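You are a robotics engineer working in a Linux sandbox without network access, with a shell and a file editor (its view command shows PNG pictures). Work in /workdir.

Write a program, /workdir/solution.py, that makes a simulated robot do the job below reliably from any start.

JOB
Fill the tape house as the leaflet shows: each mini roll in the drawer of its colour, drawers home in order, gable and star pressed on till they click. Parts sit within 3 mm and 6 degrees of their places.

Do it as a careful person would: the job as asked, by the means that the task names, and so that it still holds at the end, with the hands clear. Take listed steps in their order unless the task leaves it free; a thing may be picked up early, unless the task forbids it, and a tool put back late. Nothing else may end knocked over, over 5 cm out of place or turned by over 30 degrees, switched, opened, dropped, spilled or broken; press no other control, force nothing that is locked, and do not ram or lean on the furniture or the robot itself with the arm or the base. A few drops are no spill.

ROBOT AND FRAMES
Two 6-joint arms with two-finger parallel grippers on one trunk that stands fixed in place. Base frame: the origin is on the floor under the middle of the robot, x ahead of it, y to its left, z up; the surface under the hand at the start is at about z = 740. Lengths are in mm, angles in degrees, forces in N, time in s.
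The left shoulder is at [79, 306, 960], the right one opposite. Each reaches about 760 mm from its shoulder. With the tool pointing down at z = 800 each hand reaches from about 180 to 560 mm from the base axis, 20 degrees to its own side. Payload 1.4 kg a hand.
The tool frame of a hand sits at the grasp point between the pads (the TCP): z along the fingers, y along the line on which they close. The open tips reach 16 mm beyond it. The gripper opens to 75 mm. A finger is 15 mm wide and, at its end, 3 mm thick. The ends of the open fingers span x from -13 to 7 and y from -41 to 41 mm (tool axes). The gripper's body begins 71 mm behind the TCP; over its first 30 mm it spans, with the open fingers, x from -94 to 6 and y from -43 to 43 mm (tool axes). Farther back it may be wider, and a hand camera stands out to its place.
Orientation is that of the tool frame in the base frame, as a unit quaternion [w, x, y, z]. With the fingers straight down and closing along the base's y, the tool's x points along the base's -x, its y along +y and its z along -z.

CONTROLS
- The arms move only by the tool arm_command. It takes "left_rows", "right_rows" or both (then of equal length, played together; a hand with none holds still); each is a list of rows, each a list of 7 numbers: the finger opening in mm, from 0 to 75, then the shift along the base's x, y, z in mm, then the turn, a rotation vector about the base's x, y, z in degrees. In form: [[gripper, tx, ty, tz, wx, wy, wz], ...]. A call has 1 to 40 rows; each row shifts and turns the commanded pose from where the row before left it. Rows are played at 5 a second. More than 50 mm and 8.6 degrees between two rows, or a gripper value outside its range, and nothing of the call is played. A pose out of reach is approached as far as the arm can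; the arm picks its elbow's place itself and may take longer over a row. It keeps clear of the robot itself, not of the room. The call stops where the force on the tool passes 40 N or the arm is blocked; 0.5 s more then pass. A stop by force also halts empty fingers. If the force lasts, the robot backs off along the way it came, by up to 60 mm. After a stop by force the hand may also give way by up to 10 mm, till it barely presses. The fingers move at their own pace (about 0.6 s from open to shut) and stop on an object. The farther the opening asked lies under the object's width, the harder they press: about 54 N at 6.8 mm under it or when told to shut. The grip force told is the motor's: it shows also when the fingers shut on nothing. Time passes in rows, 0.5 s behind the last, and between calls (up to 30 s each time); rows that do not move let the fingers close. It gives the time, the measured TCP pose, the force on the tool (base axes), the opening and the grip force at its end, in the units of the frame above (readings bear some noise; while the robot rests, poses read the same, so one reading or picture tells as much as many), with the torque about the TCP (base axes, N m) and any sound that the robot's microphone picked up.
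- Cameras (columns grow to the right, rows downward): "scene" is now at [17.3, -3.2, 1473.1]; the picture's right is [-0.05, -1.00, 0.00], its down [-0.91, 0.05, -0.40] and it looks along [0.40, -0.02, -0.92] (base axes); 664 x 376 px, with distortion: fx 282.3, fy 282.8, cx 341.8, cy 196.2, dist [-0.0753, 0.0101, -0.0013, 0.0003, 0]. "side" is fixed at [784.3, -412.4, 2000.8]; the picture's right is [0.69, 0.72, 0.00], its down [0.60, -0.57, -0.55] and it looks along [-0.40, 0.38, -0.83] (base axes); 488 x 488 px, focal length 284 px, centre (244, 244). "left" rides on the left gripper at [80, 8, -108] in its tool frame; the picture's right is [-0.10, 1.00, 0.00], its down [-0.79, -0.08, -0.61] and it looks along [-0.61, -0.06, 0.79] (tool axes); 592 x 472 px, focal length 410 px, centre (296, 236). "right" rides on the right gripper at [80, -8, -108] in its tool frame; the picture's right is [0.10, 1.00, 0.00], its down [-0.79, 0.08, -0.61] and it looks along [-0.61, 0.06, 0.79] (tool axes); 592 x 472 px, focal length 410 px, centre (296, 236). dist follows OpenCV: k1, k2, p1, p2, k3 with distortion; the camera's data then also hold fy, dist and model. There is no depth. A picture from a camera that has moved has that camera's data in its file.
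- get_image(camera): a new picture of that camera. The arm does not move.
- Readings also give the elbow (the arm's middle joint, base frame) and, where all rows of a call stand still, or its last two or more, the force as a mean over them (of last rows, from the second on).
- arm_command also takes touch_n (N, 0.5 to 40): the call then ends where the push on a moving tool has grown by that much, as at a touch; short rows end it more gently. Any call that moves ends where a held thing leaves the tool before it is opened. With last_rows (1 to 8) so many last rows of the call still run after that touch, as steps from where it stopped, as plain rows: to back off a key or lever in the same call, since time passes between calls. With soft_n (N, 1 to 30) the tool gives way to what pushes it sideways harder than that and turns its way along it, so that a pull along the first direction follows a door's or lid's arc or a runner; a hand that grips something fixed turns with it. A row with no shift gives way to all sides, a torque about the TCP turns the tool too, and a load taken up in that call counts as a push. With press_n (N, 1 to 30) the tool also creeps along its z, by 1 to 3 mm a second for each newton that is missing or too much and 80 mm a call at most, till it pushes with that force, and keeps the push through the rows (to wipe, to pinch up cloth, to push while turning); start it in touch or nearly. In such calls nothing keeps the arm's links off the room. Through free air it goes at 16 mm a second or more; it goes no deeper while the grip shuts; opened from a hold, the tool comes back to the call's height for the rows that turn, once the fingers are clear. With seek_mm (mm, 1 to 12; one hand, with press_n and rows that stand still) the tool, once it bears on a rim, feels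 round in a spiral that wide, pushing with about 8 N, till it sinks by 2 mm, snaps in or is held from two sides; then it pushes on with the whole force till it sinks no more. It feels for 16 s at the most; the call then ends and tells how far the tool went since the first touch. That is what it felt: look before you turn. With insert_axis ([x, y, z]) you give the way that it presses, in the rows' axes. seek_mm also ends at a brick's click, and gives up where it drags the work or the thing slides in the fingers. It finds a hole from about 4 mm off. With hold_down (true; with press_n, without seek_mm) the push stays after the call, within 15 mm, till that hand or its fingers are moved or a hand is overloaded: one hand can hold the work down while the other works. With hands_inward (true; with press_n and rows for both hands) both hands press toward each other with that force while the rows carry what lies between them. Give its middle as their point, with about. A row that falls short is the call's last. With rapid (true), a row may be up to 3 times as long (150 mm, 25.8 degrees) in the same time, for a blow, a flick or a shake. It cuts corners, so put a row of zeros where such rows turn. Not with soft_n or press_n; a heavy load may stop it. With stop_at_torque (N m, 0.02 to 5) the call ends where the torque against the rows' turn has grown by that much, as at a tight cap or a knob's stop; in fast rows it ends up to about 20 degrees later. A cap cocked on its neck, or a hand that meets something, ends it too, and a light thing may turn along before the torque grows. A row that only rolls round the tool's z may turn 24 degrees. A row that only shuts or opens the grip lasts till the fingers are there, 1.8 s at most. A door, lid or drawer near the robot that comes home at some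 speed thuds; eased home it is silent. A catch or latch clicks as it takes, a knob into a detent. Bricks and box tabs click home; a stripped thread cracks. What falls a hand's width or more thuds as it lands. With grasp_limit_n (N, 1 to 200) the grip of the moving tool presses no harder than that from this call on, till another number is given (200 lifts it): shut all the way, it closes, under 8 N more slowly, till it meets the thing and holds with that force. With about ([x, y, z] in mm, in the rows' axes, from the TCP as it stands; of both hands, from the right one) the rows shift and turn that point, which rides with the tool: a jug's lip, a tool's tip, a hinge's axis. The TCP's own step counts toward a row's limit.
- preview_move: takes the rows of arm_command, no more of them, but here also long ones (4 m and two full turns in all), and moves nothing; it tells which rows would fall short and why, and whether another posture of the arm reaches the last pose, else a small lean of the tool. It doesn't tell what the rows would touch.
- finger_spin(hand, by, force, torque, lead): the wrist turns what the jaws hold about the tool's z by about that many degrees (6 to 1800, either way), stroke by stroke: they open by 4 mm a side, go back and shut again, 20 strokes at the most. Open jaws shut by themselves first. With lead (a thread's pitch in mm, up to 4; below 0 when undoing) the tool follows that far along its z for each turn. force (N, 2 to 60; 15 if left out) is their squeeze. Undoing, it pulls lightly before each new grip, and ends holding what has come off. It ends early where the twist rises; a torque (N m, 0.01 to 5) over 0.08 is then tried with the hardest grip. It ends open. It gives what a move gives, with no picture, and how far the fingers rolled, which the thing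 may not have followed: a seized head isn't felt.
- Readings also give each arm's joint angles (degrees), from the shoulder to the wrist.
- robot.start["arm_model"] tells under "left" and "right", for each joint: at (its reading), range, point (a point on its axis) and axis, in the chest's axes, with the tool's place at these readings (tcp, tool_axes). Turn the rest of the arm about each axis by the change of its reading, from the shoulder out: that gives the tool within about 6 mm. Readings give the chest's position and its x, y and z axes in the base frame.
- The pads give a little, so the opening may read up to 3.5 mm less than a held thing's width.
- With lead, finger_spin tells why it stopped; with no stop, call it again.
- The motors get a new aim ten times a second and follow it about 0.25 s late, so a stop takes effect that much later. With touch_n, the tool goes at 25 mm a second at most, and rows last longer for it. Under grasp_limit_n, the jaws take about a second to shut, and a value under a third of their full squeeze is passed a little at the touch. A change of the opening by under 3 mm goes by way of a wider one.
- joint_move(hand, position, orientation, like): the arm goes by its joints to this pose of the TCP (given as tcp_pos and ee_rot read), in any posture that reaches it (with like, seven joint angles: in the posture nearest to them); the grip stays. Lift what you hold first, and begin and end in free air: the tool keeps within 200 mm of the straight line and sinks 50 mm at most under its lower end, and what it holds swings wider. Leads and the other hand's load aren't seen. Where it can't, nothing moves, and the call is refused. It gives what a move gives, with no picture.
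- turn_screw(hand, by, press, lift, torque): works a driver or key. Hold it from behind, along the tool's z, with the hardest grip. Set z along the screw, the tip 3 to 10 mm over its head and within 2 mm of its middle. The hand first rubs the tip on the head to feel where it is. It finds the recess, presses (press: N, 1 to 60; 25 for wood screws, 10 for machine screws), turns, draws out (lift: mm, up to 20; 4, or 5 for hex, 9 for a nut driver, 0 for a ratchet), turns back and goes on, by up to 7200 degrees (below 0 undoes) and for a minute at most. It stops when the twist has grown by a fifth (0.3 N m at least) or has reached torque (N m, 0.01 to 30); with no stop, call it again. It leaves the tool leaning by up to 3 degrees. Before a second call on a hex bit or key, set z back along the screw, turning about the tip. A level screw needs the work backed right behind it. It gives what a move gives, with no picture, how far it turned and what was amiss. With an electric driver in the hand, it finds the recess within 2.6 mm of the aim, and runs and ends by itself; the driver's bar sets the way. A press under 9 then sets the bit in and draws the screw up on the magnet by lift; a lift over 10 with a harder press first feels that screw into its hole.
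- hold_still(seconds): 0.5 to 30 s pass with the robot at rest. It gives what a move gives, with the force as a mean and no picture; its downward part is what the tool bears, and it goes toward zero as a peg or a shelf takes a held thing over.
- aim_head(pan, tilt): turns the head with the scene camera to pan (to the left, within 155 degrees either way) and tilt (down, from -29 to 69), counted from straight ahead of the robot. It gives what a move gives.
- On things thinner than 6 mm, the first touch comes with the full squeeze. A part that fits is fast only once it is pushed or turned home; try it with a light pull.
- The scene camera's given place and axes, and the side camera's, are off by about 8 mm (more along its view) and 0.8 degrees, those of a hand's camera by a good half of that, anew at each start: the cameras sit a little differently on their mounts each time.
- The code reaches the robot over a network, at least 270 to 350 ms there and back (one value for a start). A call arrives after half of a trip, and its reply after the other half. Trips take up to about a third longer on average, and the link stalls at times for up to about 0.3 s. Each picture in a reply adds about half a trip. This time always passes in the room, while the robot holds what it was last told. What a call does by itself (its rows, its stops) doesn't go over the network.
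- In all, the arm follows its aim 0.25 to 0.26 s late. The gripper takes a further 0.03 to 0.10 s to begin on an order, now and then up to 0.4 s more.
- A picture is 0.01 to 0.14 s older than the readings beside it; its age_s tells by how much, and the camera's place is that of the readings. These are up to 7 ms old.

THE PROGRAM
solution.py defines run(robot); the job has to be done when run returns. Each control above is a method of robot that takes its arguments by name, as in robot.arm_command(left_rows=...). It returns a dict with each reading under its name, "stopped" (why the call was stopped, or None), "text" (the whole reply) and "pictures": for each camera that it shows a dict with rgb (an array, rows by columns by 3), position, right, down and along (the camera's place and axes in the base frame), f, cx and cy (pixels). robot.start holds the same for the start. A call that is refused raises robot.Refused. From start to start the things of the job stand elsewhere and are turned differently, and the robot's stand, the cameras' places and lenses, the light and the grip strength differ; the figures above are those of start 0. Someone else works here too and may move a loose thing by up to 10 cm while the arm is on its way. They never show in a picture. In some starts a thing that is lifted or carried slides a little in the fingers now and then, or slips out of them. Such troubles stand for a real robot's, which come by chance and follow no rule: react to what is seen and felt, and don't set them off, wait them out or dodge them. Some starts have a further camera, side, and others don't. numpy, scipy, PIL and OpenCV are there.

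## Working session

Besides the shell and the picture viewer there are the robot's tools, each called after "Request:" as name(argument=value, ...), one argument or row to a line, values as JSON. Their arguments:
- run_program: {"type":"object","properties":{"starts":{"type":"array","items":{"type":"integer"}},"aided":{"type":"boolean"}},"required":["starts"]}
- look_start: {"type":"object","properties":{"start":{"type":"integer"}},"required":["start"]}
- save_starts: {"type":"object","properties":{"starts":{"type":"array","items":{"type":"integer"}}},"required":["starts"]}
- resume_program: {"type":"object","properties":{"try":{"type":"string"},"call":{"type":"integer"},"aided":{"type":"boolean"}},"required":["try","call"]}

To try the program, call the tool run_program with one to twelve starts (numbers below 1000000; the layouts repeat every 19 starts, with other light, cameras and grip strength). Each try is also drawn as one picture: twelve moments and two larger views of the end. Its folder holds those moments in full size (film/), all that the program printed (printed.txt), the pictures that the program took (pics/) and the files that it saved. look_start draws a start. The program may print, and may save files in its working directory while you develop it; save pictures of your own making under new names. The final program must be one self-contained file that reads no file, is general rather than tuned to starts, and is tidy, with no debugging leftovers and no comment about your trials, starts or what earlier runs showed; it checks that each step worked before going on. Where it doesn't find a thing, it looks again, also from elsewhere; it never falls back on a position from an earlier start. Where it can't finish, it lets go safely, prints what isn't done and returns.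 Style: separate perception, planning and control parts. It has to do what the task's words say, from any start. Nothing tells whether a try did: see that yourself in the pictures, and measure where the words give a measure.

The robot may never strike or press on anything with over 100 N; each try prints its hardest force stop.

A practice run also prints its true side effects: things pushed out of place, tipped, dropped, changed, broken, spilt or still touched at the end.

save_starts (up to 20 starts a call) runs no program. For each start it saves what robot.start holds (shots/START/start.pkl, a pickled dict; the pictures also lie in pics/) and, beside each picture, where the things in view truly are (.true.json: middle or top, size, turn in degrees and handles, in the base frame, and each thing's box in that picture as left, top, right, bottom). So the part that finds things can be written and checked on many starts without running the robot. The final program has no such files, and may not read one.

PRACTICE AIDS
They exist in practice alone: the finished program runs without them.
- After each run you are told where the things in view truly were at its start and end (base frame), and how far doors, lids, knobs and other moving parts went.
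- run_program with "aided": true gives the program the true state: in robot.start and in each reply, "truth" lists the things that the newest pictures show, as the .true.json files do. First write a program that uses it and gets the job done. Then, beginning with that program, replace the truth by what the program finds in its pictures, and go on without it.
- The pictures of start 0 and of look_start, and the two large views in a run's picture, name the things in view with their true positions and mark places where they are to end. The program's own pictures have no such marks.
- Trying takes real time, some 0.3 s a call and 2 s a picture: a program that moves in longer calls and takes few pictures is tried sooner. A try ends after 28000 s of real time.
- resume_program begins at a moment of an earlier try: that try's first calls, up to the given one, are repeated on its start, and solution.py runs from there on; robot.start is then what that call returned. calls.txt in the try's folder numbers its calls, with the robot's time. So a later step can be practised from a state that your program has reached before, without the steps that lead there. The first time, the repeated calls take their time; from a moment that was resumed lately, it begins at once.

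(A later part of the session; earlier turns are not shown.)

```bash
cd /workdir/dev; cat src/50_world.py
```

```text
# =============================================================================
# Perception: the things on the table, followed from picture to picture
# =============================================================================

LEAST_SUPPORT = {ROLL: 0.52, DRAWER: 0.46, HOUSE: 0.48, FULL_HOLDER: 0.5, FULL_BLOCK: 0.4, LEAFLET: 0.75,
                 HOLDER: 0.4, BLOCK: 0.4, GABLE: 0.4, STAR: 0.4}
LOST = 5  # A thing that has been missed so often is looked for.
TABLE_SPOTS = box(np.arange(240, 830, 25), np.arange(-725, 726, 25), [TABLE + 12])


class View:
    """A picture, the arm that took it, and the things that have been recognised in it."""

    def __init__(self, world, arm, picture):
        self.world, self.arm, self.picture = world, arm, picture
        self.found = []

    def hands(self):
        back = inverse(self.arm.camera)
        return [part for arm in self.world.arms for part in hand_parts(back @ arm.pose, arm.opening)]

    def screens(self, but=()):
        back = inverse(self.arm.camera)
        return self.hands() + [(thing.shape, back @ thing.pose) for thing in self.world.things
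                               if thing not in but and not thing.missed]

    def guess(self, thing):
        return inverse(self.arm.camera) @ thing.pose

    def rates(self, thing):
        """A thing's step in its own frame, as the camera sees it, for a unit of each unknown."""
        return step_map(inverse(thing.pose)) @ (thing.rates() - self.arm.rates() - self.arm.mount_rates())

    def doubt(self, thing):
        return self.world.estimate.doubt(self.rates(thing))

    def measurement(self, thing, sighting):
        rates, miss, noise = sighting.measurement(self.guess(thing))
        return rates @ self.rates(thing), miss, noise

    def coverage(self, thing):
        """About how many pixels of a thing's edges lie in the picture."""
        points = carry(self.guess(thing), thing.shape.points[::3])
        inside = self.picture.sees(points, ()) & (points[:, 2] < SIGHT + 100)
        return thing.shape.solids.radius * (inside * self.picture.focal / points[:, 2]).mean()

    def white(self):
        """The tint of the table, which is nearly grey."""
        points = carry(inverse(self.arm.camera), TABLE_SPOTS)
        points = points[self.picture.sees(points, self.screens())]
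        colours = self.picture.at(self.picture.rgb, self.picture.pixels(points)) if len(points) else np.zeros((0, 3))
        colours = colours[colours.max(axis=1) < 250]
        return np.median(-np.diff(np.log(colours + 8.0)), axis=0) if len(colours) > 10 else np.zeros(2)

    def tint(self, sighting):
        colour = sighting.colour()
        return None if colour is None else -np.diff(colour) - self.white

    def vividness(self, sighting):
        """How much support a small part may lack, as its colour is too full to be that of wood or of the table."""
        tint = self.tint(sighting) if sighting.shape in SMALL else None
        return 0.0 if tint is None else np.clip(np.linalg.norm(tint) - 0.45, 0.0, 0.14)


class World:
    """Keeps the list of things, and brings it up to date with each picture."""

    def __init__(self):
        self.estimate = Estimate()
        self.arms, self.things, self.spare_slots = [], [], []
        self.unseen = np.ones(len(TABLE_SPOTS))
        self.rims = {}

    def create(self, shape):
        slot = self.spare_slots.pop() if self.spare_slots else self.estimate.add(np.zeros(6), np.zeros(6))
        self.things.append(Thing(shape, self.estimate, slot))
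        return self.things[-1]

    def remove(self, thing):
        for borne in self.borne_by(thing):
            self.remove(borne)
        self.things.remove(thing)
        self.spare_slots.append(thing.slot)

    def borne_by(self, bearer):
        return [thing for thing in self.things if thing.bearer is bearer]

    def family(self, thing):
        """A thing and all that it bears."""
        return [thing, *(member for borne in self.borne_by(thing) for member in self.family(borne))]

    def shows(self, thing):
        """Whether the last picture showed a thing, or else the part that stands in it."""
        return any(member.sighting for member in (self.family(thing) if thing.shape in (HOLDER, BLOCK) else [thing]))

    def sought_as(self, thing):
        """The shape by which a thing is found anew."""
        full = [shape for shape, (stand, _, _) in STANDS.items() if stand is thing.shape]
        return full[0] if full and self.borne_by(thing) else thing.shape

    def of(self, shape):
        return [thing for thing in self.things if thing.shape is shape]

    def observe(self, arm, picture, wanted=()):
        """Follows the known things in a picture, and searches it for missed things and for the wanted shapes."""
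        view = View(self, arm, picture)
        arm.forget_wander()
        for thing in self.things:
            thing.sighting = None
        sizes = {thing: view.coverage(thing) * (0.3 if thing.shape in SMALL and thing.root.shape is HOUSE else 1)
                 for thing in self.things}
        for thing in sorted(self.things, key=sizes.get, reverse=True)[:10]:
            if sizes[thing] > 3:
                self.follow(view, thing)
        missed = [self.sought_as(thing) for thing in self.things if thing.missed and not thing.bearer]
        for shape in FINDERS:
            if shape in (*wanted, *missed):
                self.discover(view, shape)
        if wanted and not any(thing.name for thing in self.things):
            self.note_rim(view)
        if wanted:
            points = carry(inverse(arm.camera), TABLE_SPOTS)
            self.unseen *= 1 - 0.8 * plainness(points) * covered(picture, points, view.screens())
        for thing in list(self.things):
            if thing in self.things and not (thing.name or thing.bearer) and thing.missed >= min(3, thing.seen):
                self.remove(thing)
        return view

    def note_rim(self, view):
        side = view.arm.chain.side
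        rim = find_rim(view.picture, view.arm.camera, view.picture.silhouettes(view.hands(), 12), side)
        if rim[0] > max(4.0, 0.7 * self.rims.get(side, [0])[0]):
            self.rims[side] = rim

    def inside_rims(self, points):
        """How far points are from the table's sides, beyond which there may be walls."""
        ways = [side * (offset + slant * points[..., 0] - points[..., 1])
                for side, (_, offset, slant) in self.rims.items()]
        return np.min(ways + [np.full(points.shape[:-1], 1000.0)], axis=0)

    def calibrate(self, arm, picture):
        """Learns how the camera sits on its mount, from where the empty fingers show."""
        shape = joined(*((FINGERS[side], shift(y=side * arm.opening / 2)) for side in FINGERS))
        rates = -step_map(inverse(arm.pose)) @ arm.mount_rates()
        guess = inverse(arm.mount)
        sighting = Sighting(picture, shape, guess, self.estimate.doubt(rates), ())
        if sighting.support > 0.4:
            own, miss, noise = sighting.measurement(guess)
            self.estimate.absorb(own @ rates, miss, noise)
        return sighting.support > 0.4

    def follow(self, view, thing):
        shape = self.sought_as(thing)
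        guess, doubt = view.guess(thing), view.doubt(thing)
        screens = view.screens(but=self.family(thing) if shape in STANDS else [thing])
        if np.trace(doubt[:2, :2]) > 14.0 ** 2:
            return
        sighting = Sighting(view.picture, shape, guess, doubt, screens)
        if sighting.share < 0.18 and len(sighting.shown) < (30 if thing.bearer else 70):
            return
        least, held = LEAST_SUPPORT[shape], thing.root in self.arms
        plain = (sighting.share > 0.45 or len(sighting.shown) > 150) and sighting.distance < 0.85 * SIGHT
        if (plain or held) and sighting.support < least + 0.15:
            second = Sighting(view.picture, shape, guess, doubt + np.diag(thing.apparent(thing.play) ** 2), screens)
            if second.support > max(least, sighting.support + 0.1):
                sighting = second
                thing.loosen(thing.play)
        lopsided = sighting.balance < 0.4 * least and (thing.shape in SMALL or sighting.support < least + 0.05)
        stowed = shape is DRAWER and thing.root.shape is HOUSE
        if sighting.support < least - max(0.12 * (plain or held), 0.18 * stowed, view.vividness(sighting)) or lopsided:
            thing.missed += plain
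            return
        if thing.shape is HOUSE and not thing.name:
            twin = Sighting(view.picture, HOUSE, FINDERS[HOUSE].twins(sighting.pose)[1], doubt, screens)
            thing.side_votes[::2] += [one.support * one.evidence for one in (sighting, twin)]
            if thing.side_votes[2] > 1.1 * thing.side_votes[0]:
                return self.remove(thing)
        if self.estimate.surprise(*view.measurement(thing, sighting)) > 30:
            if not plain and not held:
                return
            self.estimate.loosen(view.arm.slot[ArmModel.WANDER], 2 * ArmModel.WANDER_SPREAD)
            thing.loosen(thing.play / 4 + floating(0.3, 0.3) * bool(thing.bearer))
        self.accept(view, thing, sighting)

    def accept(self, view, thing, sighting):
        self.estimate.absorb(*view.measurement(thing, sighting))
        thing.sighting, thing.seen, thing.missed = sighting, thing.seen + 1, 0
        view.found.append(thing)
        if thing.bearer or thing.shape not in SMALL:
            return
        tint = view.tint(sighting)
        if tint is not None and sighting.share > 0.4:
            thing.tints.append(tint)
        if thing.shape is DRAWER:
            thing.side_votes += sighting.knob_votes()
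            thing.spin(90 * thing.side_votes.argmax())

    def discover(self, view, shape):
        finder, picture = FINDERS[shape], view.picture
        hidden = picture.silhouettes(view.hands(), 12)
        hidden |= picture.silhouettes([(thing.shape, view.guess(thing)) for thing in view.found], 2)
        back = inverse(view.arm.camera)
        for candidate in back @ np.reshape(finder.candidates(picture, view.arm.camera, hidden), (-1, 4, 4)):
            place = self.on_table(view.arm.camera, candidate, finder)
            if any(overlapping(shape, place, other.shape, other.pose) for other in view.found):
                continue
            thing = self.create(shape)
            sighting = self.first_sighting(view, thing, place, finder)
            if sighting is None:
                self.remove(thing)
                continue
            self.accept(view, thing, sighting)
            if shape in STANDS:
                thing.shape, part, seat = STANDS[shape]
                view.found.append(self.create(part))
                view.found[-1].put(thing, seat, floating(0.3, 0.3), floating(0.5, 1.0))
            self.identify(view, thing)
            if shape not in SMALL:
                break

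    @staticmethod
    def on_table(camera, seen, finder):
        """The pose on the table that shows its outline where a pose in the camera's frame does."""
        place = camera @ seen @ finder.middle
        ray = carry(place, (0, 0, finder.level)) - camera[:3, 3]
        spot = camera[:3, 3] + ray * (TABLE + finder.level - camera[2, 3]) / ray[2]
        return upright(*spot[:2], TABLE, yaw_of(place)) @ inverse(finder.middle)

    def first_sighting(self, view, thing, place, finder):
        """Fits a newly created thing near a candidate's place; None unless it plainly is there."""
        shape, tries = thing.shape, []
        screens = view.hands() + [(other.shape, view.guess(other)) for other in self.things if other is not thing
                                  and not other.missed and (other in view.found or other.shape is not shape)]
        loose = sliding(150.0, 0.0 if shape is ROLL else 0.5 * finder.yaws[1])
        known = [yaw_of(other.pose) for other in self.things if other.name and self.sought_as(other) is shape]
        twins = sorted(finder.twins(place), key=lambda twin: abs(wrap(yaw_of(twin) - (known or [0.0])[0])))
        for twin in twins[:1 + (shape is HOUSE)]:
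            thing.put(None, twin, loose)
            doubt, guess = view.doubt(thing), view.guess(thing)
            middle = finder.middle @ shift(z=finder.level)
            ray = (guess @ middle)[:3, 3] @ guess[:3, :3]
            across = np.linalg.svd(ray[None])[2][1:] @ step_map(inverse(middle))[:3]
            noise = ((2.0 if shape is FULL_HOLDER else 0.8) * finder.cell) ** 2 * np.eye(2)
            doubt -= doubt @ across.T @ np.linalg.solve(across @ doubt @ across.T + noise, across @ doubt)
            tries.append((Sighting(view.picture, shape, guess, doubt, screens), twin))
        sighting, twin = max(tries, key=lambda one: one[0].support * one[0].evidence)
        least = LEAST_SUPPORT[shape] + 0.7 * max(0.0, 0.55 - sighting.share) - view.vividness(sighting)
        if sighting.support < least or sighting.balance < 0.7 * least or sighting.share < 0.3:
            return None
        thing.put(None, self.on_table(view.arm.camera, sighting.pose, finder), loose * (1, 1, 1, 1, 1, 3))
        return sighting if self.estimate.surprise(*view.measurement(thing, sighting)) < 25 else None

    def identify(self, view, new):
        """If a discovered thing is one that is already listed, that one takes its place."""
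        others = sorted((thing for thing in self.of(new.shape) if thing is not new),
                        key=lambda thing: gap(thing.pose, new.pose))
        old = next((thing for thing in others if thing.colour == new.colour
                    or gap(thing.pose, new.pose) < 22 and not thing.bearer), None)
        if old is None and (new.colour or new.shape not in SMALL) and not any(thing.name for thing in others):
            return
        if old and old not in view.found and old.root not in self.arms:
            same = self.merge(old, new)
            if same or old.missed or not old.name or not old.bearer and gap(old.pose, new.pose) < 130:
                old.slot, new.slot = new.slot, old.slot
                old.bearer, old.seat, old.play, old.side_votes = None, new.seat, new.play, new.side_votes
                old.sighting, old.seen, old.missed = new.sighting, old.seen * same + 1, 0
                old.tints = old.tints * same + new.tints
                view.found.append(old)
        self.remove(new)
        view.found[:] = [thing for thing in view.found if thing in self.things]

    def merge(self, old, new):
        """Takes two things as standing at the same place, if that is believable."""
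        rates = (step_map(pose(-new.pose[:3, 3])) @ (new.rates() - old.rates()))[:2]
        measurement = rates, (old.pose - new.pose)[:2, 3], 1.5 ** 2 * np.eye(2)
        if old.bearer or self.estimate.surprise(*measurement) > 16:
            return False
        self.estimate.absorb(*measurement)
        new.side_votes += np.roll(old.side_votes, -round((yaw_of(new.pose) - yaw_of(old.pose)) / 90))
        if new.shape is DRAWER:
            new.spin(90 * new.side_votes.argmax())
        return True

    def coloured(self, shape):
        """The surest thing of a shape for each colour that has been found."""
        return {thing.colour: thing for thing in sorted(self.of(shape), key=lambda thing: thing.seen)}


def plainness(points):
    """How well small things can be made out at points in a camera's frame, from 0 to 1."""
    return (2.0 - points[..., 2] / (0.5 * SIGHT)).clip(0, 1)


def covered(picture, points, screens):
    """Which spots on the table a picture shows, with some room around them."""
    pixels = picture.pixels(points)
    margin = 30 * picture.focal / points[:, 2:].clip(20)
    inside = ((pixels > margin) & (pixels < picture.size - margin)).all(axis=1)
    return inside & picture.sees(points, screens)


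def overlapping(shape, place, other_shape, other_place):
    """Whether two things could not both stand where they do."""
    points = carry(inverse(other_place) @ place, shape.skin)
    return other_shape.bulk.distance(points).min() < -5.0
```

```bash
cd /workdir/dev; cat src/60_routes.py; cat mock.py; cat /tmp/mock.txt
```

```text
# =============================================================================
# Planning: room around the arm, and routes through it
# =============================================================================

def balls(points, radius):
    return np.c_[points, np.full(len(points), radius)]


FINGER_BALLS = np.vstack([balls(finger.skin, 0.0) for finger in FINGERS.values()])
BODY_BALLS = np.vstack([balls(box(np.linspace(-82, -6, 5), np.linspace(-44, 44, 6), (-78, -92)), 13.0),
                        balls(box([-44], [0], (-115, -140, -165)), 42.0), balls(box((0, 25, 50), [0], [-122]), 15.0),
                        balls(box([81], (-8, 8), [-112]), 17.5)])
FINGER_SIDES = np.repeat(list(FINGERS), [len(finger.skin) for finger in FINGERS.values()])
LINKS = [Shape([prism(circle(47, 8, (x, 0)), 2, (-40, length))], 50.0) for x, length in ((FOREARM[0] / 2, 240), (0, 95))]
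FAR = 40.0
# The robot's body, as the height and the front of a low part and a high part.
TRUNK = ((865.0, 187.0), (1000.0, 95.0))


def placed(things):
    """Things as obstacles: shapes with poses."""
    return [(thing.shape, thing.pose) for thing in things]


def arm_parts(arm, tool, opening):
    """An arm from its elbow on as obstacles, with its tool at a pose."""
    frames = arm.frames(arm.solve(tool))
    return [*hand_parts(tool, opening), (WRIST, tool), *zip(LINKS, frames[2:4])]


def skin_of(things, frame):
    """Points all over some things, in a frame."""
    return np.vstack([np.zeros((0, 3)), *(carry(inverse(frame) @ thing.pose, thing.shape.skin) for thing in things)])


def room_among(obstacles, points, radii=0.0):
    """For each row of points, the least distance of their balls from any obstacle."""
    radii = np.broadcast_to(radii, points.shape[1])
    room = np.full(len(points), FAR)
    low, high = points.min(axis=1) - radii.max(), points.max(axis=1) + radii.max()
    for shape, place in obstacles:
        corners = carry(place, box(*shape.bulk.bounds.T))
        bottom, top = corners.min(axis=0) - 0.7 * FAR, corners.max(axis=0) + 0.7 * FAR
        rows = np.flatnonzero(((low < top) & (high > bottom)).all(axis=1))
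        near = points[rows]
        row, column = np.nonzero(((near + radii[:, None] > bottom) & (near - radii[:, None] < top)).all(axis=2))
        if len(row):
            gaps = shape.bulk.distance(carry(inverse(place), near[row, column])) - radii[column]
            np.minimum.at(room, rows[row], gaps)
    return room


class Space:
    """The room that an arm, and what it holds, has among the things.

    A wall may stand at the table's rim, unless the arm already is beyond it.
    """

    def __init__(self, world, arm, ignore=(), with_other_hand=False):
        self.world, self.arm = world, arm
        load = skin_of([thing for thing in world.things if thing.root is arm and thing not in ignore], arm.pose)
        self.carried = np.vstack([FINGER_BALLS, BODY_BALLS, balls(load, 0.0)])
        self.obstacles = placed(thing for thing in world.things if thing.root is not arm and thing not in ignore)
        self.obstacles += [part for other in world.arms if with_other_hand and other is not arm
                           for part in arm_parts(other, other.pose, other.opening)]
        points, radii = self.balls(arm.pose[None], arm.joints[None], np.array([arm.opening]))
        self.beyond_rim = max(RIM_WIDTH, (radii - world.inside_rims(points)).max() + 3.0)

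    def balls(self, tools, joints, openings):
        """The centres of the balls that fill the load, the hand and the forearm, and their radii."""
        frames = self.arm.frames(joints)
        hand = carry(tools, self.carried[:, :3])
        hand[:, :len(FINGER_SIDES)] += FINGER_SIDES[:, None] * (tools[:, :3, 1] * openings[:, None] / 2)[:, None]
        links = [carry(frames[2], box([FOREARM[0] / 2], [0], (0, 65, 130, 195))),
                 carry(frames[3], [(0, 0, 0), (0, 0, 50)])]
        return np.concatenate([hand, *links], axis=1), np.r_[self.carried[:, 3], np.full(6, 45.0)]

    def room(self, tools, openings, least_slack=1.5):
        """The room at each tool pose: below zero in a collision or out of reach."""
        joints = self.arm.solve(tools)
        room = np.full(len(tools), -50.0)
        able = slack(joints) > least_slack
        if able.any():
            points, radii = self.balls(tools[able], joints[able], np.broadcast_to(openings, len(tools))[able])
            inside = self.world.inside_rims(points) + self.beyond_rim - radii
            as_read = carry(self.arm.chain.tool(joints[able]), BODY_BALLS[:, :3])
            ahead = [np.maximum(as_read[..., 2] - top, as_read[..., 0] - front) for top, front in TRUNK]
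            room[able] = np.min([room_among(self.obstacles, points, radii), inside.min(axis=1),
                                 (np.min(ahead, axis=0) - BODY_BALLS[:, 3]).min(axis=1) + 5.0,
                                 (points[..., 2] - radii).min(axis=1) - TABLE], axis=0)
        return room

    def blind(self, tools, heights=0.0):
        """Whether something tall hides the fingers' place at each tool pose from the camera, raised by some height."""
        tips = carry(tools, [(0, 0, 10)])
        eyes = carry(shift(z=heights) @ tools, [self.arm.mount[:3, 3]])
        sight = eyes + (tips - eyes) * np.linspace(0, 0.73, 9)[:, None]
        return np.any([np.zeros(len(tools)), *((room_among([part], sight) < 8) & (room_among([part], tips) > 2)
                                               for part in self.obstacles if part[0] in (HOUSE, GABLE))], axis=0)


def to_polar(arm, tool):
    """A tool pose as bearing, radius and height from the shoulder's axis, twist, and two angles of swing."""
    x, y, _ = tool[:3, 3] - arm.chain.shoulder
    bearing = math.degrees(math.atan2(y, x))
    hand = turn("z", -bearing) @ tool @ FINGERS_DOWN
    twist = yaw_of(hand)
    return np.r_[bearing, math.hypot(x, y), tool[2, 3], twist, turn_vector((turn("z", -twist) @ hand)[:3, :3])[:2]]


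def from_polar(arm, polar):
    bearing, radius, height, twist = polar.T[:4]
    swing = identities([len(polar)])
    swing[:, :3, :3] = Rotation.from_rotvec(np.c_[polar[:, 4:], np.zeros(len(polar))], degrees=True).as_matrix()
    return upright(*arm.chain.shoulder[:2], height, bearing) @ upright(radius, 0, 0, twist) @ swing @ FINGERS_DOWN


POLAR_SCALE = np.array([7.5, 1.0, 1.0, 3.0, 4.0, 4.0])


def route(space, start, goal, opening, wanted_room=12.0):
    """Tool poses that lead from start to goal clear of all things, low where possible; None if there is no way."""
    arm = space.arm
    ends = np.array([to_polar(arm, start), to_polar(arm, goal)])
    lifts, pulls = grid((0, 30, 65, 100, 150, 210), (0, 70, 160))
    detours = np.c_[np.zeros(len(lifts)), -pulls, lifts, np.zeros((len(lifts), 3))][1:]
    nodes = np.vstack([ends, *(end + detours for end in ends)])
    nodes = np.vstack([nodes, *(np.c_[nodes[2:, :3], np.tile(end[3:], (len(nodes) - 2, 1))] for end in ends)])
    nodes = nodes[np.sort(np.unique(np.c_[nodes, np.arange(len(nodes)) == 1].round(), axis=0, return_index=True)[1])]
    least_slack = min(1.5, slack(arm.solve(start)) - 1.0)
    rooms = space.room(from_polar(arm, nodes), opening, least_slack)
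    if rooms[1] <= -50:
        return None
    ends_room = rooms[:2].clip(None, wanted_room)
    nodes = nodes[(rooms > wanted_room) | (np.arange(len(nodes)) < 2)]
    lengths = np.linalg.norm((nodes[:, None] - nodes) * POLAR_SCALE, axis=2)
    costs, legs = lengths + 30.0, {}
    while True:
        way = shortest_way(costs)
        if way is None:
            return None
        for a, b in zip(way, way[1:]):
            if (a, b) not in legs:
                leg = np.linspace(nodes[a], nodes[b], int(lengths[a, b] / 14) + 2)
                from_ends = np.linalg.norm((leg[:, None] - ends) * POLAR_SCALE, axis=2)
                needed = np.where(from_ends < 45, ends_room - 1.0, (ends_room - 1.0).clip(0) + 0.15 * (from_ends - 45))
                legs[a, b] = from_polar(arm, leg)
                if (space.room(legs[a, b], opening, least_slack) < needed.min(axis=1).clip(None, wanted_room))[1:].any():
                    costs[a, b] = np.inf
                    break
        else:
            return np.concatenate([legs[a, b] for a, b in zip(way, way[1:])])


def shortest_way(costs):
    """The cheapest chain of nodes from node 0 to node 1."""
    total, before = np.full(len(costs), np.inf), np.zeros(len(costs), int)
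    total[0] = 0.0
    for _ in range(4):
        through = total[:, None] + costs
        better = through.min(axis=0) < total
        total[better], before[better] = through.min(axis=0)[better], through.argmin(axis=0)[better]
    way = [1]
    while np.isfinite(total[1]) and way[0] != 0:
        way.insert(0, before[way[0]])
    return way if way[0] == 0 else None


def best_view(world, weights, highest_only=False):
    """The arm and tool pose from which the most of the weighted table spots show, and how well each one does."""
    options = []
    wanted = np.flatnonzero(weights > 0.03 * weights.max())
    stations = ((280, 1000), (430, 960), (380, 900), (520, 940), (550, 890))[:2 if highest_only else None]
    bearings, yaws, tilts = grid(np.arange(-42, 43, 14), (-60, -30, 0, 30, 60), (0, 15, 30))
    for arm in world.arms:
        tools = np.concatenate([upright(*arm.chain.shoulder[:2], height, bearings) @ shift(radius)
                                @ pointing(yaws, tilts) for radius, height in stations])
        if arm.chain.side not in world.rims:
            tools = tools[arm.chain.side * (tools[:, 1, 3] - arm.chain.shoulder[1]) < -30]
        tools = tools[Space(world, arm).room(tools, arm.opening) > 25]
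        points = carry(inverse(tools @ arm.mount), TABLE_SPOTS[wanted])
        across, down = (points[..., k] / points[..., 2].clip(1) for k in (0, 1))
        inside = (np.abs(across) < 0.62) & (down > -0.48) & (down < np.where(np.abs(across) > 0.3, 0.4, -0.05))
        scores = inside * plainness(points)
        for k in np.argsort(-(scores @ weights[wanted]))[:40]:
            shown = np.zeros(len(weights))
            shown[wanted] = scores[k]
            for thing in world.things:
                if thing.shape not in SMALL and shown.any():
                    back = inverse(thing.pose)
                    eye = (back @ tools[k] @ arm.mount)[:3, 3]
                    shown[shown > 0] *= ~thing.shape.bulk.hides(carry(back, TABLE_SPOTS[shown > 0]), eye)
            way = np.abs(arm.solve(tools[k]) - arm.joints).max()
            options.append((shown @ weights / (1 + way / 200), arm, tools[k], shown))
    return max(options, key=lambda option: option[0])[1:]
# planning-level mock: python3 mock.py exp.py layouts... [-v] [-j seed]
import sys,glob,pickle,os,time,traceback,types
os.environ['OPENBLAS_NUM_THREADS']='1'
import numpy as np
def source(L):
    for p in('014','010','009','008'):
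        f='/workdir/runs/%s_start%d/world.pkl'%(p,L)
        if os.path.exists(f): return f
SRC=''.join(open(f).read()+'\n\n' for f in sorted(glob.glob('/workdir/dev/src/*.py')))+open('/workdir/dev/rec.py').read()
def build(L,exp,verbose=False,seed=0):
    G={'__name__':'m'};src=SRC+open('/workdir/dev/'+exp).read();open('/tmp/mock_src%d.py'%os.getpid(),'w').write(src)
    exec(compile(src,'/tmp/mock_src%d.py'%os.getpid(),'exec'),G);g=types.SimpleNamespace(**G)
    T,F,rims=pickle.load(open(source(L),'rb'));LOG=G['LOG']=[]
    def note(*a):
        if str(a[0]).startswith('   '): return
        LOG.append(' '.join(map(str,a)))
        if verbose: print('%.0f'%time.process_time(),LOG[-1])
    G['note']=note;G['print']=note;G['dump']=lambda*a:0
    A=g.Arm;rng=np.random.default_rng(seed)
    def init(s,robot,name,world):
        g.ArmModel.__init__(s,name,np.array([0,0,960.]),world.estimate);s.world=world;s.load=s.grasp=None;s.mishaps=[];s.grip=0;s.pending=0;s.robot=robot;s.force=np.zeros(3)
        if not seed: world.estimate.mean[s.slot]=F[len(world.arms)]
        s.read(s.chain.solve(g.upright(*s.chain.shoulder[:2],1010.,0)@g.shift(200.)@g.FINGERS_DOWN),0);s.aim=s.joints;world.arms.append(s)
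    def follow(s,tools,speed=200,grip=None,**o):
        q=s.solve(tools)
        if g.slack(q).min()<0: raise g.Trouble('MOCK limit %s'%q[g.slack(q).argmin()])
        s.read(q[-1],s.opening if grip is None else grip);s.aim=s.joints;s.clicked=True;return {'text':'','heard':'snap','stopped':None}
    def set_grip(s,grip,**o): s.opening=grip or s.pending;s.pending=s.pending*bool(grip)
    def look(s,*w):
        for t in s.world.things: t.sighting=types.SimpleNamespace(support=1,share=1);t.missed=0
    A.__init__,A.follow,A.set_grip,A.look=init,follow,set_grip,look
    A.check_aim=lambda *a:0;A.move=lambda s,q,*a,**k:s.read(q[-1],s.opening)
    A.play=lambda s,*a,**k:{'heard':'snap','stopped':None}
    g.Entry.lodge=lambda s:s.feel(g.NOSED_IN);g.Arm.press=lambda *a:{"text":"click"}
    cl=G['clasp']
    def clasp(arm,thing,grasp,*a): arm.pending=grasp.width;cl(arm,thing,grasp,*a)
    G['clasp']=clasp
    SH={'drawer':g.DRAWER,'roll':g.ROLL,'house':g.HOUSE,'gable':g.GABLE,'star':g.STAR,'holder':g.HOLDER,'block':g.BLOCK,'leaflet':g.LEAFLET,"gable's rest":g.HOLDER,"star's block":g.BLOCK}
    def survey(W):
        G['WW']=W;W.rims=rims;kit={};TT=list(T)
        if L==17: TT=[t for t in TT if t[1][0,3]<770 or t[0]!="drawer"];TT.append(('drawer',g.upright(801,296,740,61)@g.shift(6),2,'purple',0))
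        common=g.shift(*rng.normal(size=2)*5*bool(seed))
        for n,P,seen,c,_ in TT:
            t=W.create(SH[n]);t.seen=seen;t.put_on_table(common@P@g.upright(*rng.normal(size=2)*2*bool(seed),0,rng.normal()*2*bool(seed)),g.sliding(1,1));t.name=n
            if t.shape in g.SMALL: t.name=None;t.tints=[] if isinstance(c,str) or c is None else [c];t.name=c if isinstance(c,str) else t.colour;kit[t.shape,t.name]=t
            else: kit[t.shape]=t
        for sh in g.SMALL:   # old dumps: repair colours
            ts=[t for t in W.of(sh) if kit.get((sh,t.name)) is not t or t.name is None];cs=[c for c in g.COLOURS if (sh,c) not in kit]
            for t,c in zip(ts,cs): t.name=c;kit[sh,c]=t
        for st,p,seat in g.STANDS.values(): kit[p].put(kit[st],seat,g.floating(.1,.1))
        if g.LEAFLET not in kit: note('no leaflet')
        return kit
    G['survey']=survey
    return G
def one(a):
    L,exp,v,seed=a;t=time.process_time();G=build(L,exp,v,seed);err=''
    try: G['main'](types.SimpleNamespace(Refused=KeyError))
    except G['Trouble'] as e: err='TROUBLE '+str(e)
    except Exception: err=traceback.format_exc()[-700:]
    import top,cv2;cv2.imwrite('/tmp/top%d.png'%L,top.top(G,G['WW'],title='L%d %s'%(L,err[:70])))
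    log=G['LOG'];cnt=lambda w:sum(l.startswith(w) for l in log)
    return 'L%d/%d cpu%.0f carry%d slide%d stow%d !!%d %s %s'%(L,seed,time.process_time()-t,cnt('carry_out'),100*sum(l.startswith('slide') and ' w0 ' in l and ('drawer' in l[:22] or 'roll' in l[:22]) for l in log)+cnt('slide'),cnt('run'),cnt('!!'),err,[l for l in log if l.startswith(('Stopped','!!','GIVE'))][-3:] if not err else '')
if __name__=='__main__':
    a=sys.argv[2:];v='-v' in a;seed=int(a[a.index('-j')+1]) if '-j' in a else 0
    Ls=[int(x) for x in (a[:a.index('-j')] if '-j' in a else a) if x.isdigit()] or range(19)
    if v: [print(one((L,sys.argv[1],v,seed))) for L in Ls]
    else:
        from multiprocessing import Pool
        for r in Pool(2).imap(one,[(L,sys.argv[1],v,seed) for L in Ls]): print(r,flush=True)
```

```bash
cd /workdir/dev; cat m6.py replay.py m2.py; tail -30 ../runs/022_start52/notes.txt; cat src/45_estimate.py
```

```text
from replay import *
def setup(G):
    sv=G['survey']
    def survey(W):
        G['WW']=W;return sv(W)
    G['survey']=survey
G=replay(sys.argv[1],int(sys.argv[2]),src='/workdir/solution.py' if '-n' in sys.argv else None,setup=setup,quiet=True);W=G['WW']
print([G['NOUNS'].get(s,'full') for s in G['missing_shapes'](W)],W.rims)
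for t in W.things: print(t,t.pose[:2,3].round(),round(G['yaw_of'](t.pose)),t.seen,t.missed,end='; ')
print([a.pose[:3,3] for a in W.arms])
# replay(run, hook): runs the run's own solution.py (or given source) against its log
import pickle,sys,time,glob,os,zlib
os.environ['OPENBLAS_NUM_THREADS']='1'
import numpy as np,cv2
class End(BaseException): pass
def entries(run):
    f=open(run+'/log.pkl','rb');E=[]
    while True:
        try: E.append(pickle.load(f))
        except Exception: return E
def pic_files(run): return sorted(glob.glob(run+'/pics/*.png'))
class Replay:
    class Refused(Exception): pass
    def __init__(s,run,stop=None,quiet=False,strict=True):
        s.run=run;s.E=entries(run);s.start=s.E[0][2];s.n=0;s.t=0;s.stop=stop or len(s.E)-1;s.quiet=quiet;s.strict=strict;s.last=s.start
        s.files={};F=pic_files(run);k=len(F)-sum(len(e[2]['pictures']) for e in s.E[1:])
        for i,e in enumerate(s.E):
            for c in (e[2]['pictures'] if i else ()): s.files[i,c]=F[k];k+=1
    def note(s,*a):
        if not s.quiet: print('[%d %.0f]'%(s.n,s.t),*a)
    def reply(s,n):
        r=dict(s.E[n][2]);r['pictures']={c:dict(p,rgb=cv2.imread(s.files[n,c])[...,::-1]) for c,p in r['pictures'].items()};return r
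    def __getattr__(s,name):
        if name.startswith('_'): raise AttributeError(name)
        def call(**kw):
            if s.n>=s.stop: raise End()
            s.n+=1
            if s.E[s.n][0]!=name: print('DIVERGED at',s.n,name,s.E[s.n][0]);raise End()
            r=s.reply(s.n);s.t=r.get('t',s.t);s.last=r;return r
        return call
def replay(run,stop=None,src=None,setup=None,quiet=False):
    G={'__name__':'sol'};src=src or run+'/solution.py';exec(compile(open(src).read(),src,'exec'),G)
    init=G['World'].__init__
    def wi(self,*a,**k): init(self,*a,**k);G['W']=self
    G['World'].__init__=wi
    R=Replay(run,stop,quiet);G['R']=R
    if setup: setup(G)
    cwd=os.getcwd();os.makedirs('/tmp/rp',exist_ok=True);R.files={k:os.path.abspath(v) for k,v in R.files.items()};os.chdir('/tmp/rp')
    try: G['run'](R)
    except End: pass
    os.chdir(cwd);return G
from lib import *
np.set_printoptions(precision=3,suppress=True,linewidth=200)
def logs(run):
    f=open(run+'/log.pkl','rb');L=[]
    while True:
        try:L.append(pickle.load(f))
        except EOFError:return L
if __name__=='__main__':
  X=[];Y=[]
  for run in('018_start18','018_start14','018_start0'):
    L=logs('../runs/'+run)
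    for h in('left','right'):
        C=Chain(1 if h=='left' else -1,[0,0,960.]);d=L[0][2];T=pose(d[h+'_tcp_pos'],quat(d[h+'_ee_rot']));prev=None
        for name,kw,d in L[1:]:
            if h+'_rows' not in kw: continue
            for r in kw[h+'_rows']: T=pose(T[:3,3]+r[1:4],Rotation.from_rotvec(r[4:],degrees=True).as_matrix()@T[:3,:3])
            if d['stopped'] or 'out of reach' in d['text']: break
            q=C.sharpen(np.delete(d[h+'_joint angles'],2),d[h+'_tcp_pos']);fr=C.frames(q)
            J=step_map(pose(-fr[-1][:3,3]))@C.twists(fr)
            tau=np.degrees(J[:3].T)@np.array(d[h+'_ft_force'])/1000+J[3:].T@np.array(d[h+'_wrist_torque'])
            e=C.solve(T)-q
            if prev is not None and np.abs(q-prev[2]).max()<8: X.append(e-prev[0]);Y.append(tau-prev[1])
            prev=e,tau,q
  X,Y=np.array(X),np.array(Y);print(len(X))
  for j in range(6):
    k=X[:,j]@Y[:,j]/(X[:,j]@X[:,j]);print(j+1,'Nm/deg %.3f Nm/rad %.1f resid %.3f sd %.3f'%(k,np.degrees(k),(Y[:,j]-k*X[:,j]).std(),X[:,j].std()))
  for run in('008_start13',):
    for n,(name,kw,d) in enumerate(logs('../runs/'+run)):
        if 'press_n' in kw: print(n,{k:v for k,v in kw.items() if 'rows' not in k});print(d['text']);print(d.keys());break
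[728 1305]    str err [-1.8  2.9 -2.6  0.5 -0.1  0.2] w47.6 
[729 1305]    see house 0.57/0.26 m0 pink drawer 0.55/0.88 m0 [-0.4 -0.   0.1  0.1  0.9 -0.1]
[729 1305]    feel (5.0, 1.0, 4.5, 4.0) -> 2.9 [2.1 2. ]
[730 1308]    str err [-1.6 -1.  -0.2  0.2 -0.1 -0.4] w47.6 
[731 1308]    see house 0.56/0.25 m0 pink drawer 0.54/0.88 m0 [-0.4 -0.   0.1  0.1  0.9 -0.1]
[731 1308]    feel (5.0, 1.0, -2.0, -1.0) -> 3.1 [-0.2 -0. ]
[732 1316]    str err [-1.9 -0.5  0.9  0.4 -0.2 -0.1] w47.6 
[733 1316]    see house 0.59/0.24 m0 pink drawer 0.58/0.75 m0 [-1.9 -0.   0.6 -0.1  1.  -0.2]
[733 1316]    feel (16.0, 0.35, -1.0, -0.5) -> 13.6 [-0.3  0.3]
[734 1322]    str err [-5.6  0.9  0.1  0.5  0.4 -0.2] w47.6 
[735 1322]    see house 0.76/0.25 m0 pink drawer 0.59/0.68 m0 [-1.9 -0.   0.7 -0.2  0.8 -0.2]
[735 1322]    feel (30.0, 0.0, 0.75, 0.5) -> 24.4 [-0.3  0.9]
[735 1322] release left
[736 1324] push_home left house pink drawer
[737 1328]    str err [-1.8 -0.8 -1.5 -0.3  0.5  0. ] w59.3 
[739 1330]    see house 0.65/0.32 m0
[740 1334]    str err [-6.2  2.5 -1.7  1.5  0.5 -0.5] w26.4 
[741 1337]    str err [ 0.2  2.7 -1.4  0.3 -0.3 -0.1] w69.7 
[742 1337]    see house 0.68/0.36 m0 pink drawer 0.57/0.35 m0 [-0.6  0.1  0.1 -0.   0.1 -0.6]
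[742 1337] mount gable house
[742 1337] !! there is no way to take the gable
[742 1337] mount gable house
[742 1337] !! there is no way to take the gable
[742 1337] mount gable house
[742 1337] !! there is no way to take the gable
[742 1337] mount gable house
[742 1337] !! there is no way to take the gable
[742 1337] mount gable house
[742 1337] !! there is no way to take the gable
[742 1337] GIVE UP 
# =============================================================================
# Perception: one estimate of the arms' faults and of where all things are
# =============================================================================

class Estimate:
    """A Gaussian belief about all unknown numbers. A slot is the index array of some of them."""

    def __init__(self):
        self.mean, self.spread = np.zeros(0), np.zeros((0, 0))

    def add(self, mean, deviations):
        slot = len(self.mean) + np.arange(len(mean))
        self.mean = np.r_[self.mean, mean]
        self.spread = np.pad(self.spread, (0, len(mean)))
        self.loosen(slot, deviations)
        return slot

    def loosen(self, slot, deviations):
        self.spread[slot, slot] += np.square(deviations)

    def fade(self, slot, kept, deviations):
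        self.mean[slot] *= kept
        self.spread[slot] *= kept
        self.spread[:, slot] *= kept
        self.loosen(slot, deviations)

    def columns(self, slot, block):
        rates = np.zeros((len(block), len(self.mean)))
        rates[:, slot] = block
        return rates

    def doubt(self, rates):
        return rates @ self.spread @ rates.T

    def surprise(self, rates, miss, noise):
        return miss @ np.linalg.solve(self.doubt(rates) + noise, miss)

    def absorb(self, rates, miss, noise):
        shared = rates @ self.spread
        gain = np.linalg.solve(shared @ rates.T + noise, shared).T
        self.mean += gain @ miss
        self.spread -= gain @ shared
        self.spread = (self.spread + self.spread.T) / 2


def sliding(level, yaw):
    """The deviations of a thing that may have slid over the table."""
    return np.array([level, level, 0.0, 0.0, 0.0, yaw])


def floating(way, angle):
    """The deviations of a thing that may have moved in any way."""
    return np.repeat([way, angle], 3).astype(float)


class Thing:
    """Something that stands on the table, or whose bearer is another thing or an arm."""

    def __init__(self, shape, estimate, slot):
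        self.shape, self.estimate, self.slot = shape, estimate, slot
        self.name = None
        self.play = sliding(4.0, 4.0)
        self.bearer, self.seat = None, np.eye(4)
        self.tints, self.side_votes = [], np.zeros(4)
        self.sighting = None
        self.seen = self.missed = 0
        self.first_pose = None

    def __str__(self):
        return f"{self.colour} {NOUNS[self.shape]}" if self.shape in SMALL else NOUNS[self.shape]

    def put(self, bearer, seat, deviations, play=None):
        """Gives it a new bearer. Its play is how it may move there unnoticed."""
        self.bearer, self.seat = bearer, seat
        self.play = sliding(4.0, 4.0) if play is None else play
        self.estimate.fade(self.slot, 0.0, self.apparent(deviations))

    def put_on_table(self, place, deviations):
        self.put(None, upright(*place[:2, 3], TABLE, yaw_of(place)), deviations)

    def loosen(self, deviations):
        self.estimate.loosen(self.slot, self.apparent(deviations))

    @contextlib.contextmanager
    def supposed(self, place):
        """For planning: lets a thing on the table seem to stand elsewhere for a while."""
        seat, self.seat = self.seat, place @ inverse(from_step(self.estimate.mean[self.slot]))
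        yield
        self.seat = seat

    def apparent(self, deviations):
        """A roll's turn about its axis does not show."""
        return deviations * (1, 1, 1, 1, 1, self.shape is not ROLL)

    def spin(self, angle):
        """Renames the sides of a thing that looks the same when turned by this angle."""
        spun = turn("z", angle)
        change = step_map(inverse(spun))
        self.seat = self.seat @ spun
        self.estimate.mean[self.slot] = change @ self.estimate.mean[self.slot]
        self.estimate.spread[self.slot] = change @ self.estimate.spread[self.slot]
        self.estimate.spread[:, self.slot] = self.estimate.spread[:, self.slot] @ change.T
        self.side_votes = np.roll(self.side_votes, -round(angle / 90))

    @property
    def place(self):
        """The pose in the bearer's frame."""
        return self.seat @ from_step(self.estimate.mean[self.slot])

    @property
    def pose(self):
        return self.bearer.pose @ self.place if self.bearer else self.place

    @property
    def home(self):
        """Where it stood when a hand first came to it."""
        return self.pose if self.first_pose is None else self.first_pose

    @property
    def root(self):
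        """What it moves with: itself, a thing on the table or an arm."""
        return self.bearer.root if isinstance(self.bearer, Thing) else self.bearer or self

    @property
    def colour(self):
        """The nearest colour, however pale it shows."""
        if self.name in COLOURS or not self.tints:
            return self.name if self.shape in SMALL else None
        tint = np.median(self.tints, axis=0)
        fullness = (TINTS @ tint / (TINTS ** 2).sum(axis=1)).clip(0.45, 1.05)
        return COLOURS[np.linalg.norm(tint - fullness[:, None] * TINTS, axis=1).argmin()]

    def rates(self):
        own = self.estimate.columns(self.slot, step_map(self.pose))
        return own + self.bearer.rates() if self.bearer else own
```

```bash
cd /workdir/dev; cat > s1.py <<'E'
# s1.py run n : replays, pickles the world state (things, arms) to /tmp/state.pkl
from replay import *
def setup(G):
    sv=G['survey']
    def survey(W):
        G['WW']=W;return sv(W)
    G['survey']=survey
G=replay(sys.argv[1],int(sys.argv[2]),setup=setup,quiet=True);W=G['WW']
T=[(G['NOUNS'][t.shape],t.name,t.pose,W.things.index(t.bearer) if t.bearer in W.things else None,t.first_pose) for t in W.things]
pickle.dump((T,[a.faults for a in W.arms],W.rims,[a.joints for a in W.arms]),open(sys.argv[3],'wb'))
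for n,nm,P,b,h in T:
    if b is None: print(n,nm,P[:2,3].round(),round(G['yaw_of'](P)),end='; ')
print(W.rims,[a.faults.round(1) for a in W.arms])
E
time python3 s1.py ../runs/022_start52 743 /tmp/s52.pkl; cat /tmp/mock.txt
```

```text
Stopped, as there is no way to take the gable. Not done: the gable; putting the gable's rest back; the star; putting the star's block back; the last check; taking the hands away.
calls 743 t 1345.2 cpu 135
house house [460.  17.] 0; gable's rest gable's rest [416. 680.] -2; leaflet leaflet [695.   3.] 1; star's block star's block [ 539. -351.] -29; {1: (np.float32(16.2), np.float64(536.0), np.float64(-8.326672684688674e-17)), -1: (np.float32(12.0), np.float64(-629.0), np.float64(-8.326672684688674e-17))} [array([ 0.4,  0.3,  0.1,  0.4,  2.9, -0. ,  0. ,  0. ,  0. ,  0.6,  2.5,  0. , -8.5, -1. ,  2.2, -0.1, -0.6, -0. ,  1.5, -2.7,  8.2, -0. ,  0.1,  0. , -0.1, -0.4, -0.1,  0. , -0.1, -0. ]), array([ 0.4,  0.7, -0.1,  2.9,  1.3,  2.9,  0. ,  0. ,  0.1,  0.7,  1.9,  0. ,  5.9,  2.2,  3.2, -0.1, -0.6, -0. ,  1.7,  0.2, -9.2,  0.4, -0.2,  0. ,  0.5,  0.2, -0.2, -0.1,  0.1,  0.1])]
L0/0 cpu46 carry13 slide5 stow10 !!0  []
L1/0 cpu41 carry12 slide5 stow10 !!0  []
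L2/0 cpu46 carry12 slide6 stow10 !!0  []
L3/0 cpu43 carry12 slide5 stow10 !!0  []
L4/0 cpu49 carry11 slide6 stow10 !!0  []
L5/0 cpu41 carry14 slide5 stow10 !!0  []
real	3m27.468s
user	2m14.204s
sys	0m0.693s
```

```bash
cd /workdir/dev; cat src/30_kinematics.py
```

```text
# =============================================================================
# Kinematics: the arm as drawn, and as it truly stands
# =============================================================================

JOINT_LOW = np.array([-148.0, -88.0, 22.0, -88.0, 2.0, -118.0])
JOINT_HIGH = np.array([173.0, 118.0, 175.0, 88.0, 178.0, 118.0])
UPPER_ARM, FOREARM, WRIST_LINK = 264.0, np.array([-60.0, 245.0]), 74.0
FLANGE_TO_TOOL = shift(44.0, 0.0, 166.3)
LINK_MASSES = ((1.47, (0, 0, 130)), (0.98, (-50, 0, 125)), (0.47, (-35, 0, 55)), (0.4, (0, 0, 10)),
               (0.55, (0, 0, 75)))
FINGERS_DOWN = turn("y", 180.0)


def pointing(yaw, tilt, roll=0.0):
    """The tool pointing down, tilted toward the direction yaw and rolled about its own z."""
    return turn("z", yaw) @ turn("y", np.negative(tilt)) @ turn("z", roll) @ FINGERS_DOWN


class Chain:
    """One arm's links. Side is +1 for the left arm and -1 for the right, its mirror image."""

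    def __init__(self, side, chest):
        self.side = side
        self.shoulder = np.add(chest, (60.0, 300.0 * side, 0.0))
        mirror = np.diag([1.0, side, 1.0, 1.0])
        self.mount = mirror @ from_step([79.7, 7.8, -107.9, -28.44, -31.38, 91.77]) @ np.diag([side, 1.0, 1.0, 1.0])

    def frames(self, joints):
        """The frames of the six joints and of the tool."""
        q = np.moveaxis(joints, -1, 0)
        links = (pose(self.shoulder) @ turn("z", -self.side * q[0]),
                 shift(20.0) @ turn("y", q[1]),
                 shift(z=UPPER_ARM) @ turn("y", q[2]),
                 shift(FOREARM[0], 0.0, FOREARM[1]) @ turn("y", q[3]),
                 shift(z=WRIST_LINK) @ turn("x", self.side * (90 - q[4])),
                 turn("z", -self.side * q[5]),
                 FLANGE_TO_TOOL)
        return list(itertools.accumulate(links, np.matmul))

    def tool(self, joints):
        return self.frames(joints)[-1]

    def axes(self, frames):
        """The directions about which the joints' angles grow."""
        signs = (-self.side, 1, 1, 1, -self.side, -self.side)
        return [sign * frame[..., :3, k] for frame, sign, k in zip(frames, signs, (2, 1, 1, 1, 0, 2))]

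    def twists(self, frames):
        """The step about the origin that a degree of each joint gives, as six columns."""
        axes = np.array(self.axes(frames))
        return np.c_[np.radians(np.cross([frame[:3, 3] for frame in frames[:6]], axes)), axes].T

    def loads(self, joints):
        """The torque (N m) that the arm's own weight puts on each joint."""
        frames = self.frames(joints)
        axes = self.axes(frames)
        loads, moment, mass = np.zeros(np.shape(joints)), 0.0, 0.0
        for k in range(5, 0, -1):
            link_mass, centre = LINK_MASSES[k - 1]
            mass += link_mass
            moment = moment + link_mass * (frames[k] @ (*centre, 1.0))[..., :3]
            lever = moment - mass * frames[k][..., :3, 3]
            loads[..., k] = 9.81e-3 * (lever[..., 0] * axes[k][..., 1] - lever[..., 1] * axes[k][..., 0])
        return loads

    def solve(self, tool):
        """The joint angles for tool poses. Where the arm is too short, the elbow is past its limit by as much."""
        wrist = (tool @ inverse(FLANGE_TO_TOOL))[..., :3, 3] - self.shoulder
        azimuth = np.degrees(np.arctan2(wrist[..., 1], wrist[..., 0]))
        hand = turn("z", -azimuth) @ tool @ FINGERS_DOWN
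        pitch = np.arctan2(hand[..., 0, 2], hand[..., 2, 2])
        sway = np.degrees(np.arcsin(-hand[..., 1, 2].clip(-1, 1)))
        roll = np.degrees(np.arctan2(hand[..., 1, 0], hand[..., 1, 1]))
        out = np.hypot(wrist[..., 0], wrist[..., 1]) - 20.0 + WRIST_LINK * np.sin(pitch)
        up = wrist[..., 2] + WRIST_LINK * np.cos(pitch)
        forearm = np.linalg.norm(FOREARM)
        cosine = (out ** 2 + up ** 2 - UPPER_ARM ** 2 - forearm ** 2) / (2 * UPPER_ARM * forearm)
        bend = np.arccos(cosine.clip(-1, 1))
        lift = np.arctan2(out, up) - np.arctan2(forearm * np.sin(bend), UPPER_ARM + forearm * np.cos(bend))
        elbow = bend - np.arctan2(*FOREARM)
        return np.stack([-self.side * azimuth, np.degrees(lift), np.degrees(elbow) - 100 * (cosine - 1).clip(0),
                         np.degrees(pitch - lift - elbow) + 180, 90 + self.side * sway, self.side * roll], axis=-1)

    def sharpen(self, joints, position):
        """Coarsely read joint angles, corrected by the finer reading of the tool's position."""
        frames = self.frames(joints)
        rates = (step_map(pose(-frames[-1][:3, 3])) @ self.twists(frames))[:3]
        miss = position - frames[-1][:3, 3]
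        return joints + rates.T @ np.linalg.solve(rates @ rates.T + 2.0 * np.eye(3), miss)


def slack(joints):
    """How many degrees are left to the nearest joint limit."""
    return np.minimum(joints - JOINT_LOW, JOINT_HIGH - joints).min(axis=-1)


def unstretched(joints, least=21.0):
    """Rows of joint angles with the elbow kept from going straight, which shortens the arm by next to nothing."""
    bent = joints + np.outer((least - joints[:, 2].clip(13.8)).clip(0), (0, -0.49, 0, -0.51, 0, 0))
    bent[:, 2] = bent[:, 2].clip(least)
    return bent


class ArmModel:
    """Where a hand truly is, given its motors' readings and the faults estimated so far."""

    shape = PALM
    OFFSETS, FLEX, BASE, MOUNT, WANDER = (slice(k, k + 6) for k in range(0, 30, 6))
    EXPECTED = np.r_[np.zeros(6), 0, 0.05, 0.2, 0.35, 0.8, 0, 0, 0, 0, 0, -0.8, 0, np.zeros(12)]
    WANDER_SPREAD = np.array([0.5, 0.5, 0.5, 0.08, 0.08, 0.08])
    SPREAD = np.r_[1.5, 1.5, 2, 3, 2, 2.5, 0.01, 0.05, 0.15, 0.4, 0.6, 0.01, 10, 10, 10, 0.4, 0.8, 0.1,
                   2.5, 2.5, 5, 0.5, 0.5, 0.5, WANDER_SPREAD]
    BACKLASH = np.array([0.14, 0.04, 0.02, 0.02, 0.06, 0.05])

    def __init__(self, name, chest, estimate):
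        self.name = name
        self.chain = Chain(1 if name == "left" else -1, chest)
        self.estimate = estimate
        self.slot = estimate.add(self.EXPECTED, self.SPREAD)
        self.joints = None
        self.heading = np.zeros(6)
        self.travelled = 0.0
        self.opening = MAX_OPENING
        self.known = None, None

    def read(self, joints, opening):
        if self.joints is not None:
            self.heading = (self.heading + (joints - self.joints) / self.BACKLASH).clip(-1, 1)
            self.travelled += np.linalg.norm(joints - self.joints)
        self.joints, self.opening = joints, max(0.0, opening)

    @property
    def faults(self):
        return self.estimate.mean[self.slot]

    @property
    def base(self):
        return pose(self.chain.shoulder) @ from_step(self.faults[self.BASE]) @ pose(-self.chain.shoulder)

    def bending(self, joints):
        return self.faults[self.OFFSETS] + self.faults[self.FLEX] * self.chain.loads(joints)

    def frames(self, joints, heading=0.0):
        base = self.base
        frames = [base @ f for f in self.chain.frames(joints + self.bending(joints) - self.BACKLASH * heading)]
        frames[-1] = frames[-1] @ from_step(self.faults[self.WANDER])
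        return frames

    def solve(self, tool):
        """The readings at which the tool truly has these poses, backlash aside."""
        true = self.chain.solve(inverse(self.base) @ tool @ inverse(from_step(self.faults[self.WANDER])))
        return true - self.bending(true - self.bending(true))

    @property
    def pose(self):
        state = self.joints.tobytes(), self.faults.tobytes()
        if state != self.known[0]:
            self.known = state, self.frames(self.joints, self.heading)[-1]
        return self.known[1]

    @property
    def mount(self):
        return self.chain.mount @ from_step(self.faults[self.MOUNT])

    @property
    def camera(self):
        return self.pose @ self.mount

    def rates(self):
        """The tool's step about the origin for a unit of each unknown."""
        frames = self.frames(self.joints, self.heading)
        twists = self.chain.twists(frames)
        block = np.hstack([twists, twists * self.chain.loads(self.joints), step_map(pose(self.chain.shoulder)),
                           np.zeros((6, 6)), step_map(frames[-1])])
        return self.estimate.columns(self.slot, block)

    def mount_rates(self):
        """The same for the camera, as far as it does not move with the tool."""
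        return self.estimate.columns(self.slot[self.MOUNT], step_map(self.camera))

    def forget_wander(self):
        """What the model leaves unexplained fades as the arm moves on."""
        kept = 0.9 * math.exp(-self.travelled / 40)
        self.estimate.fade(self.slot[self.WANDER], kept, self.WANDER_SPREAD * math.sqrt(1 - kept ** 2))
        self.travelled = 0.0
```

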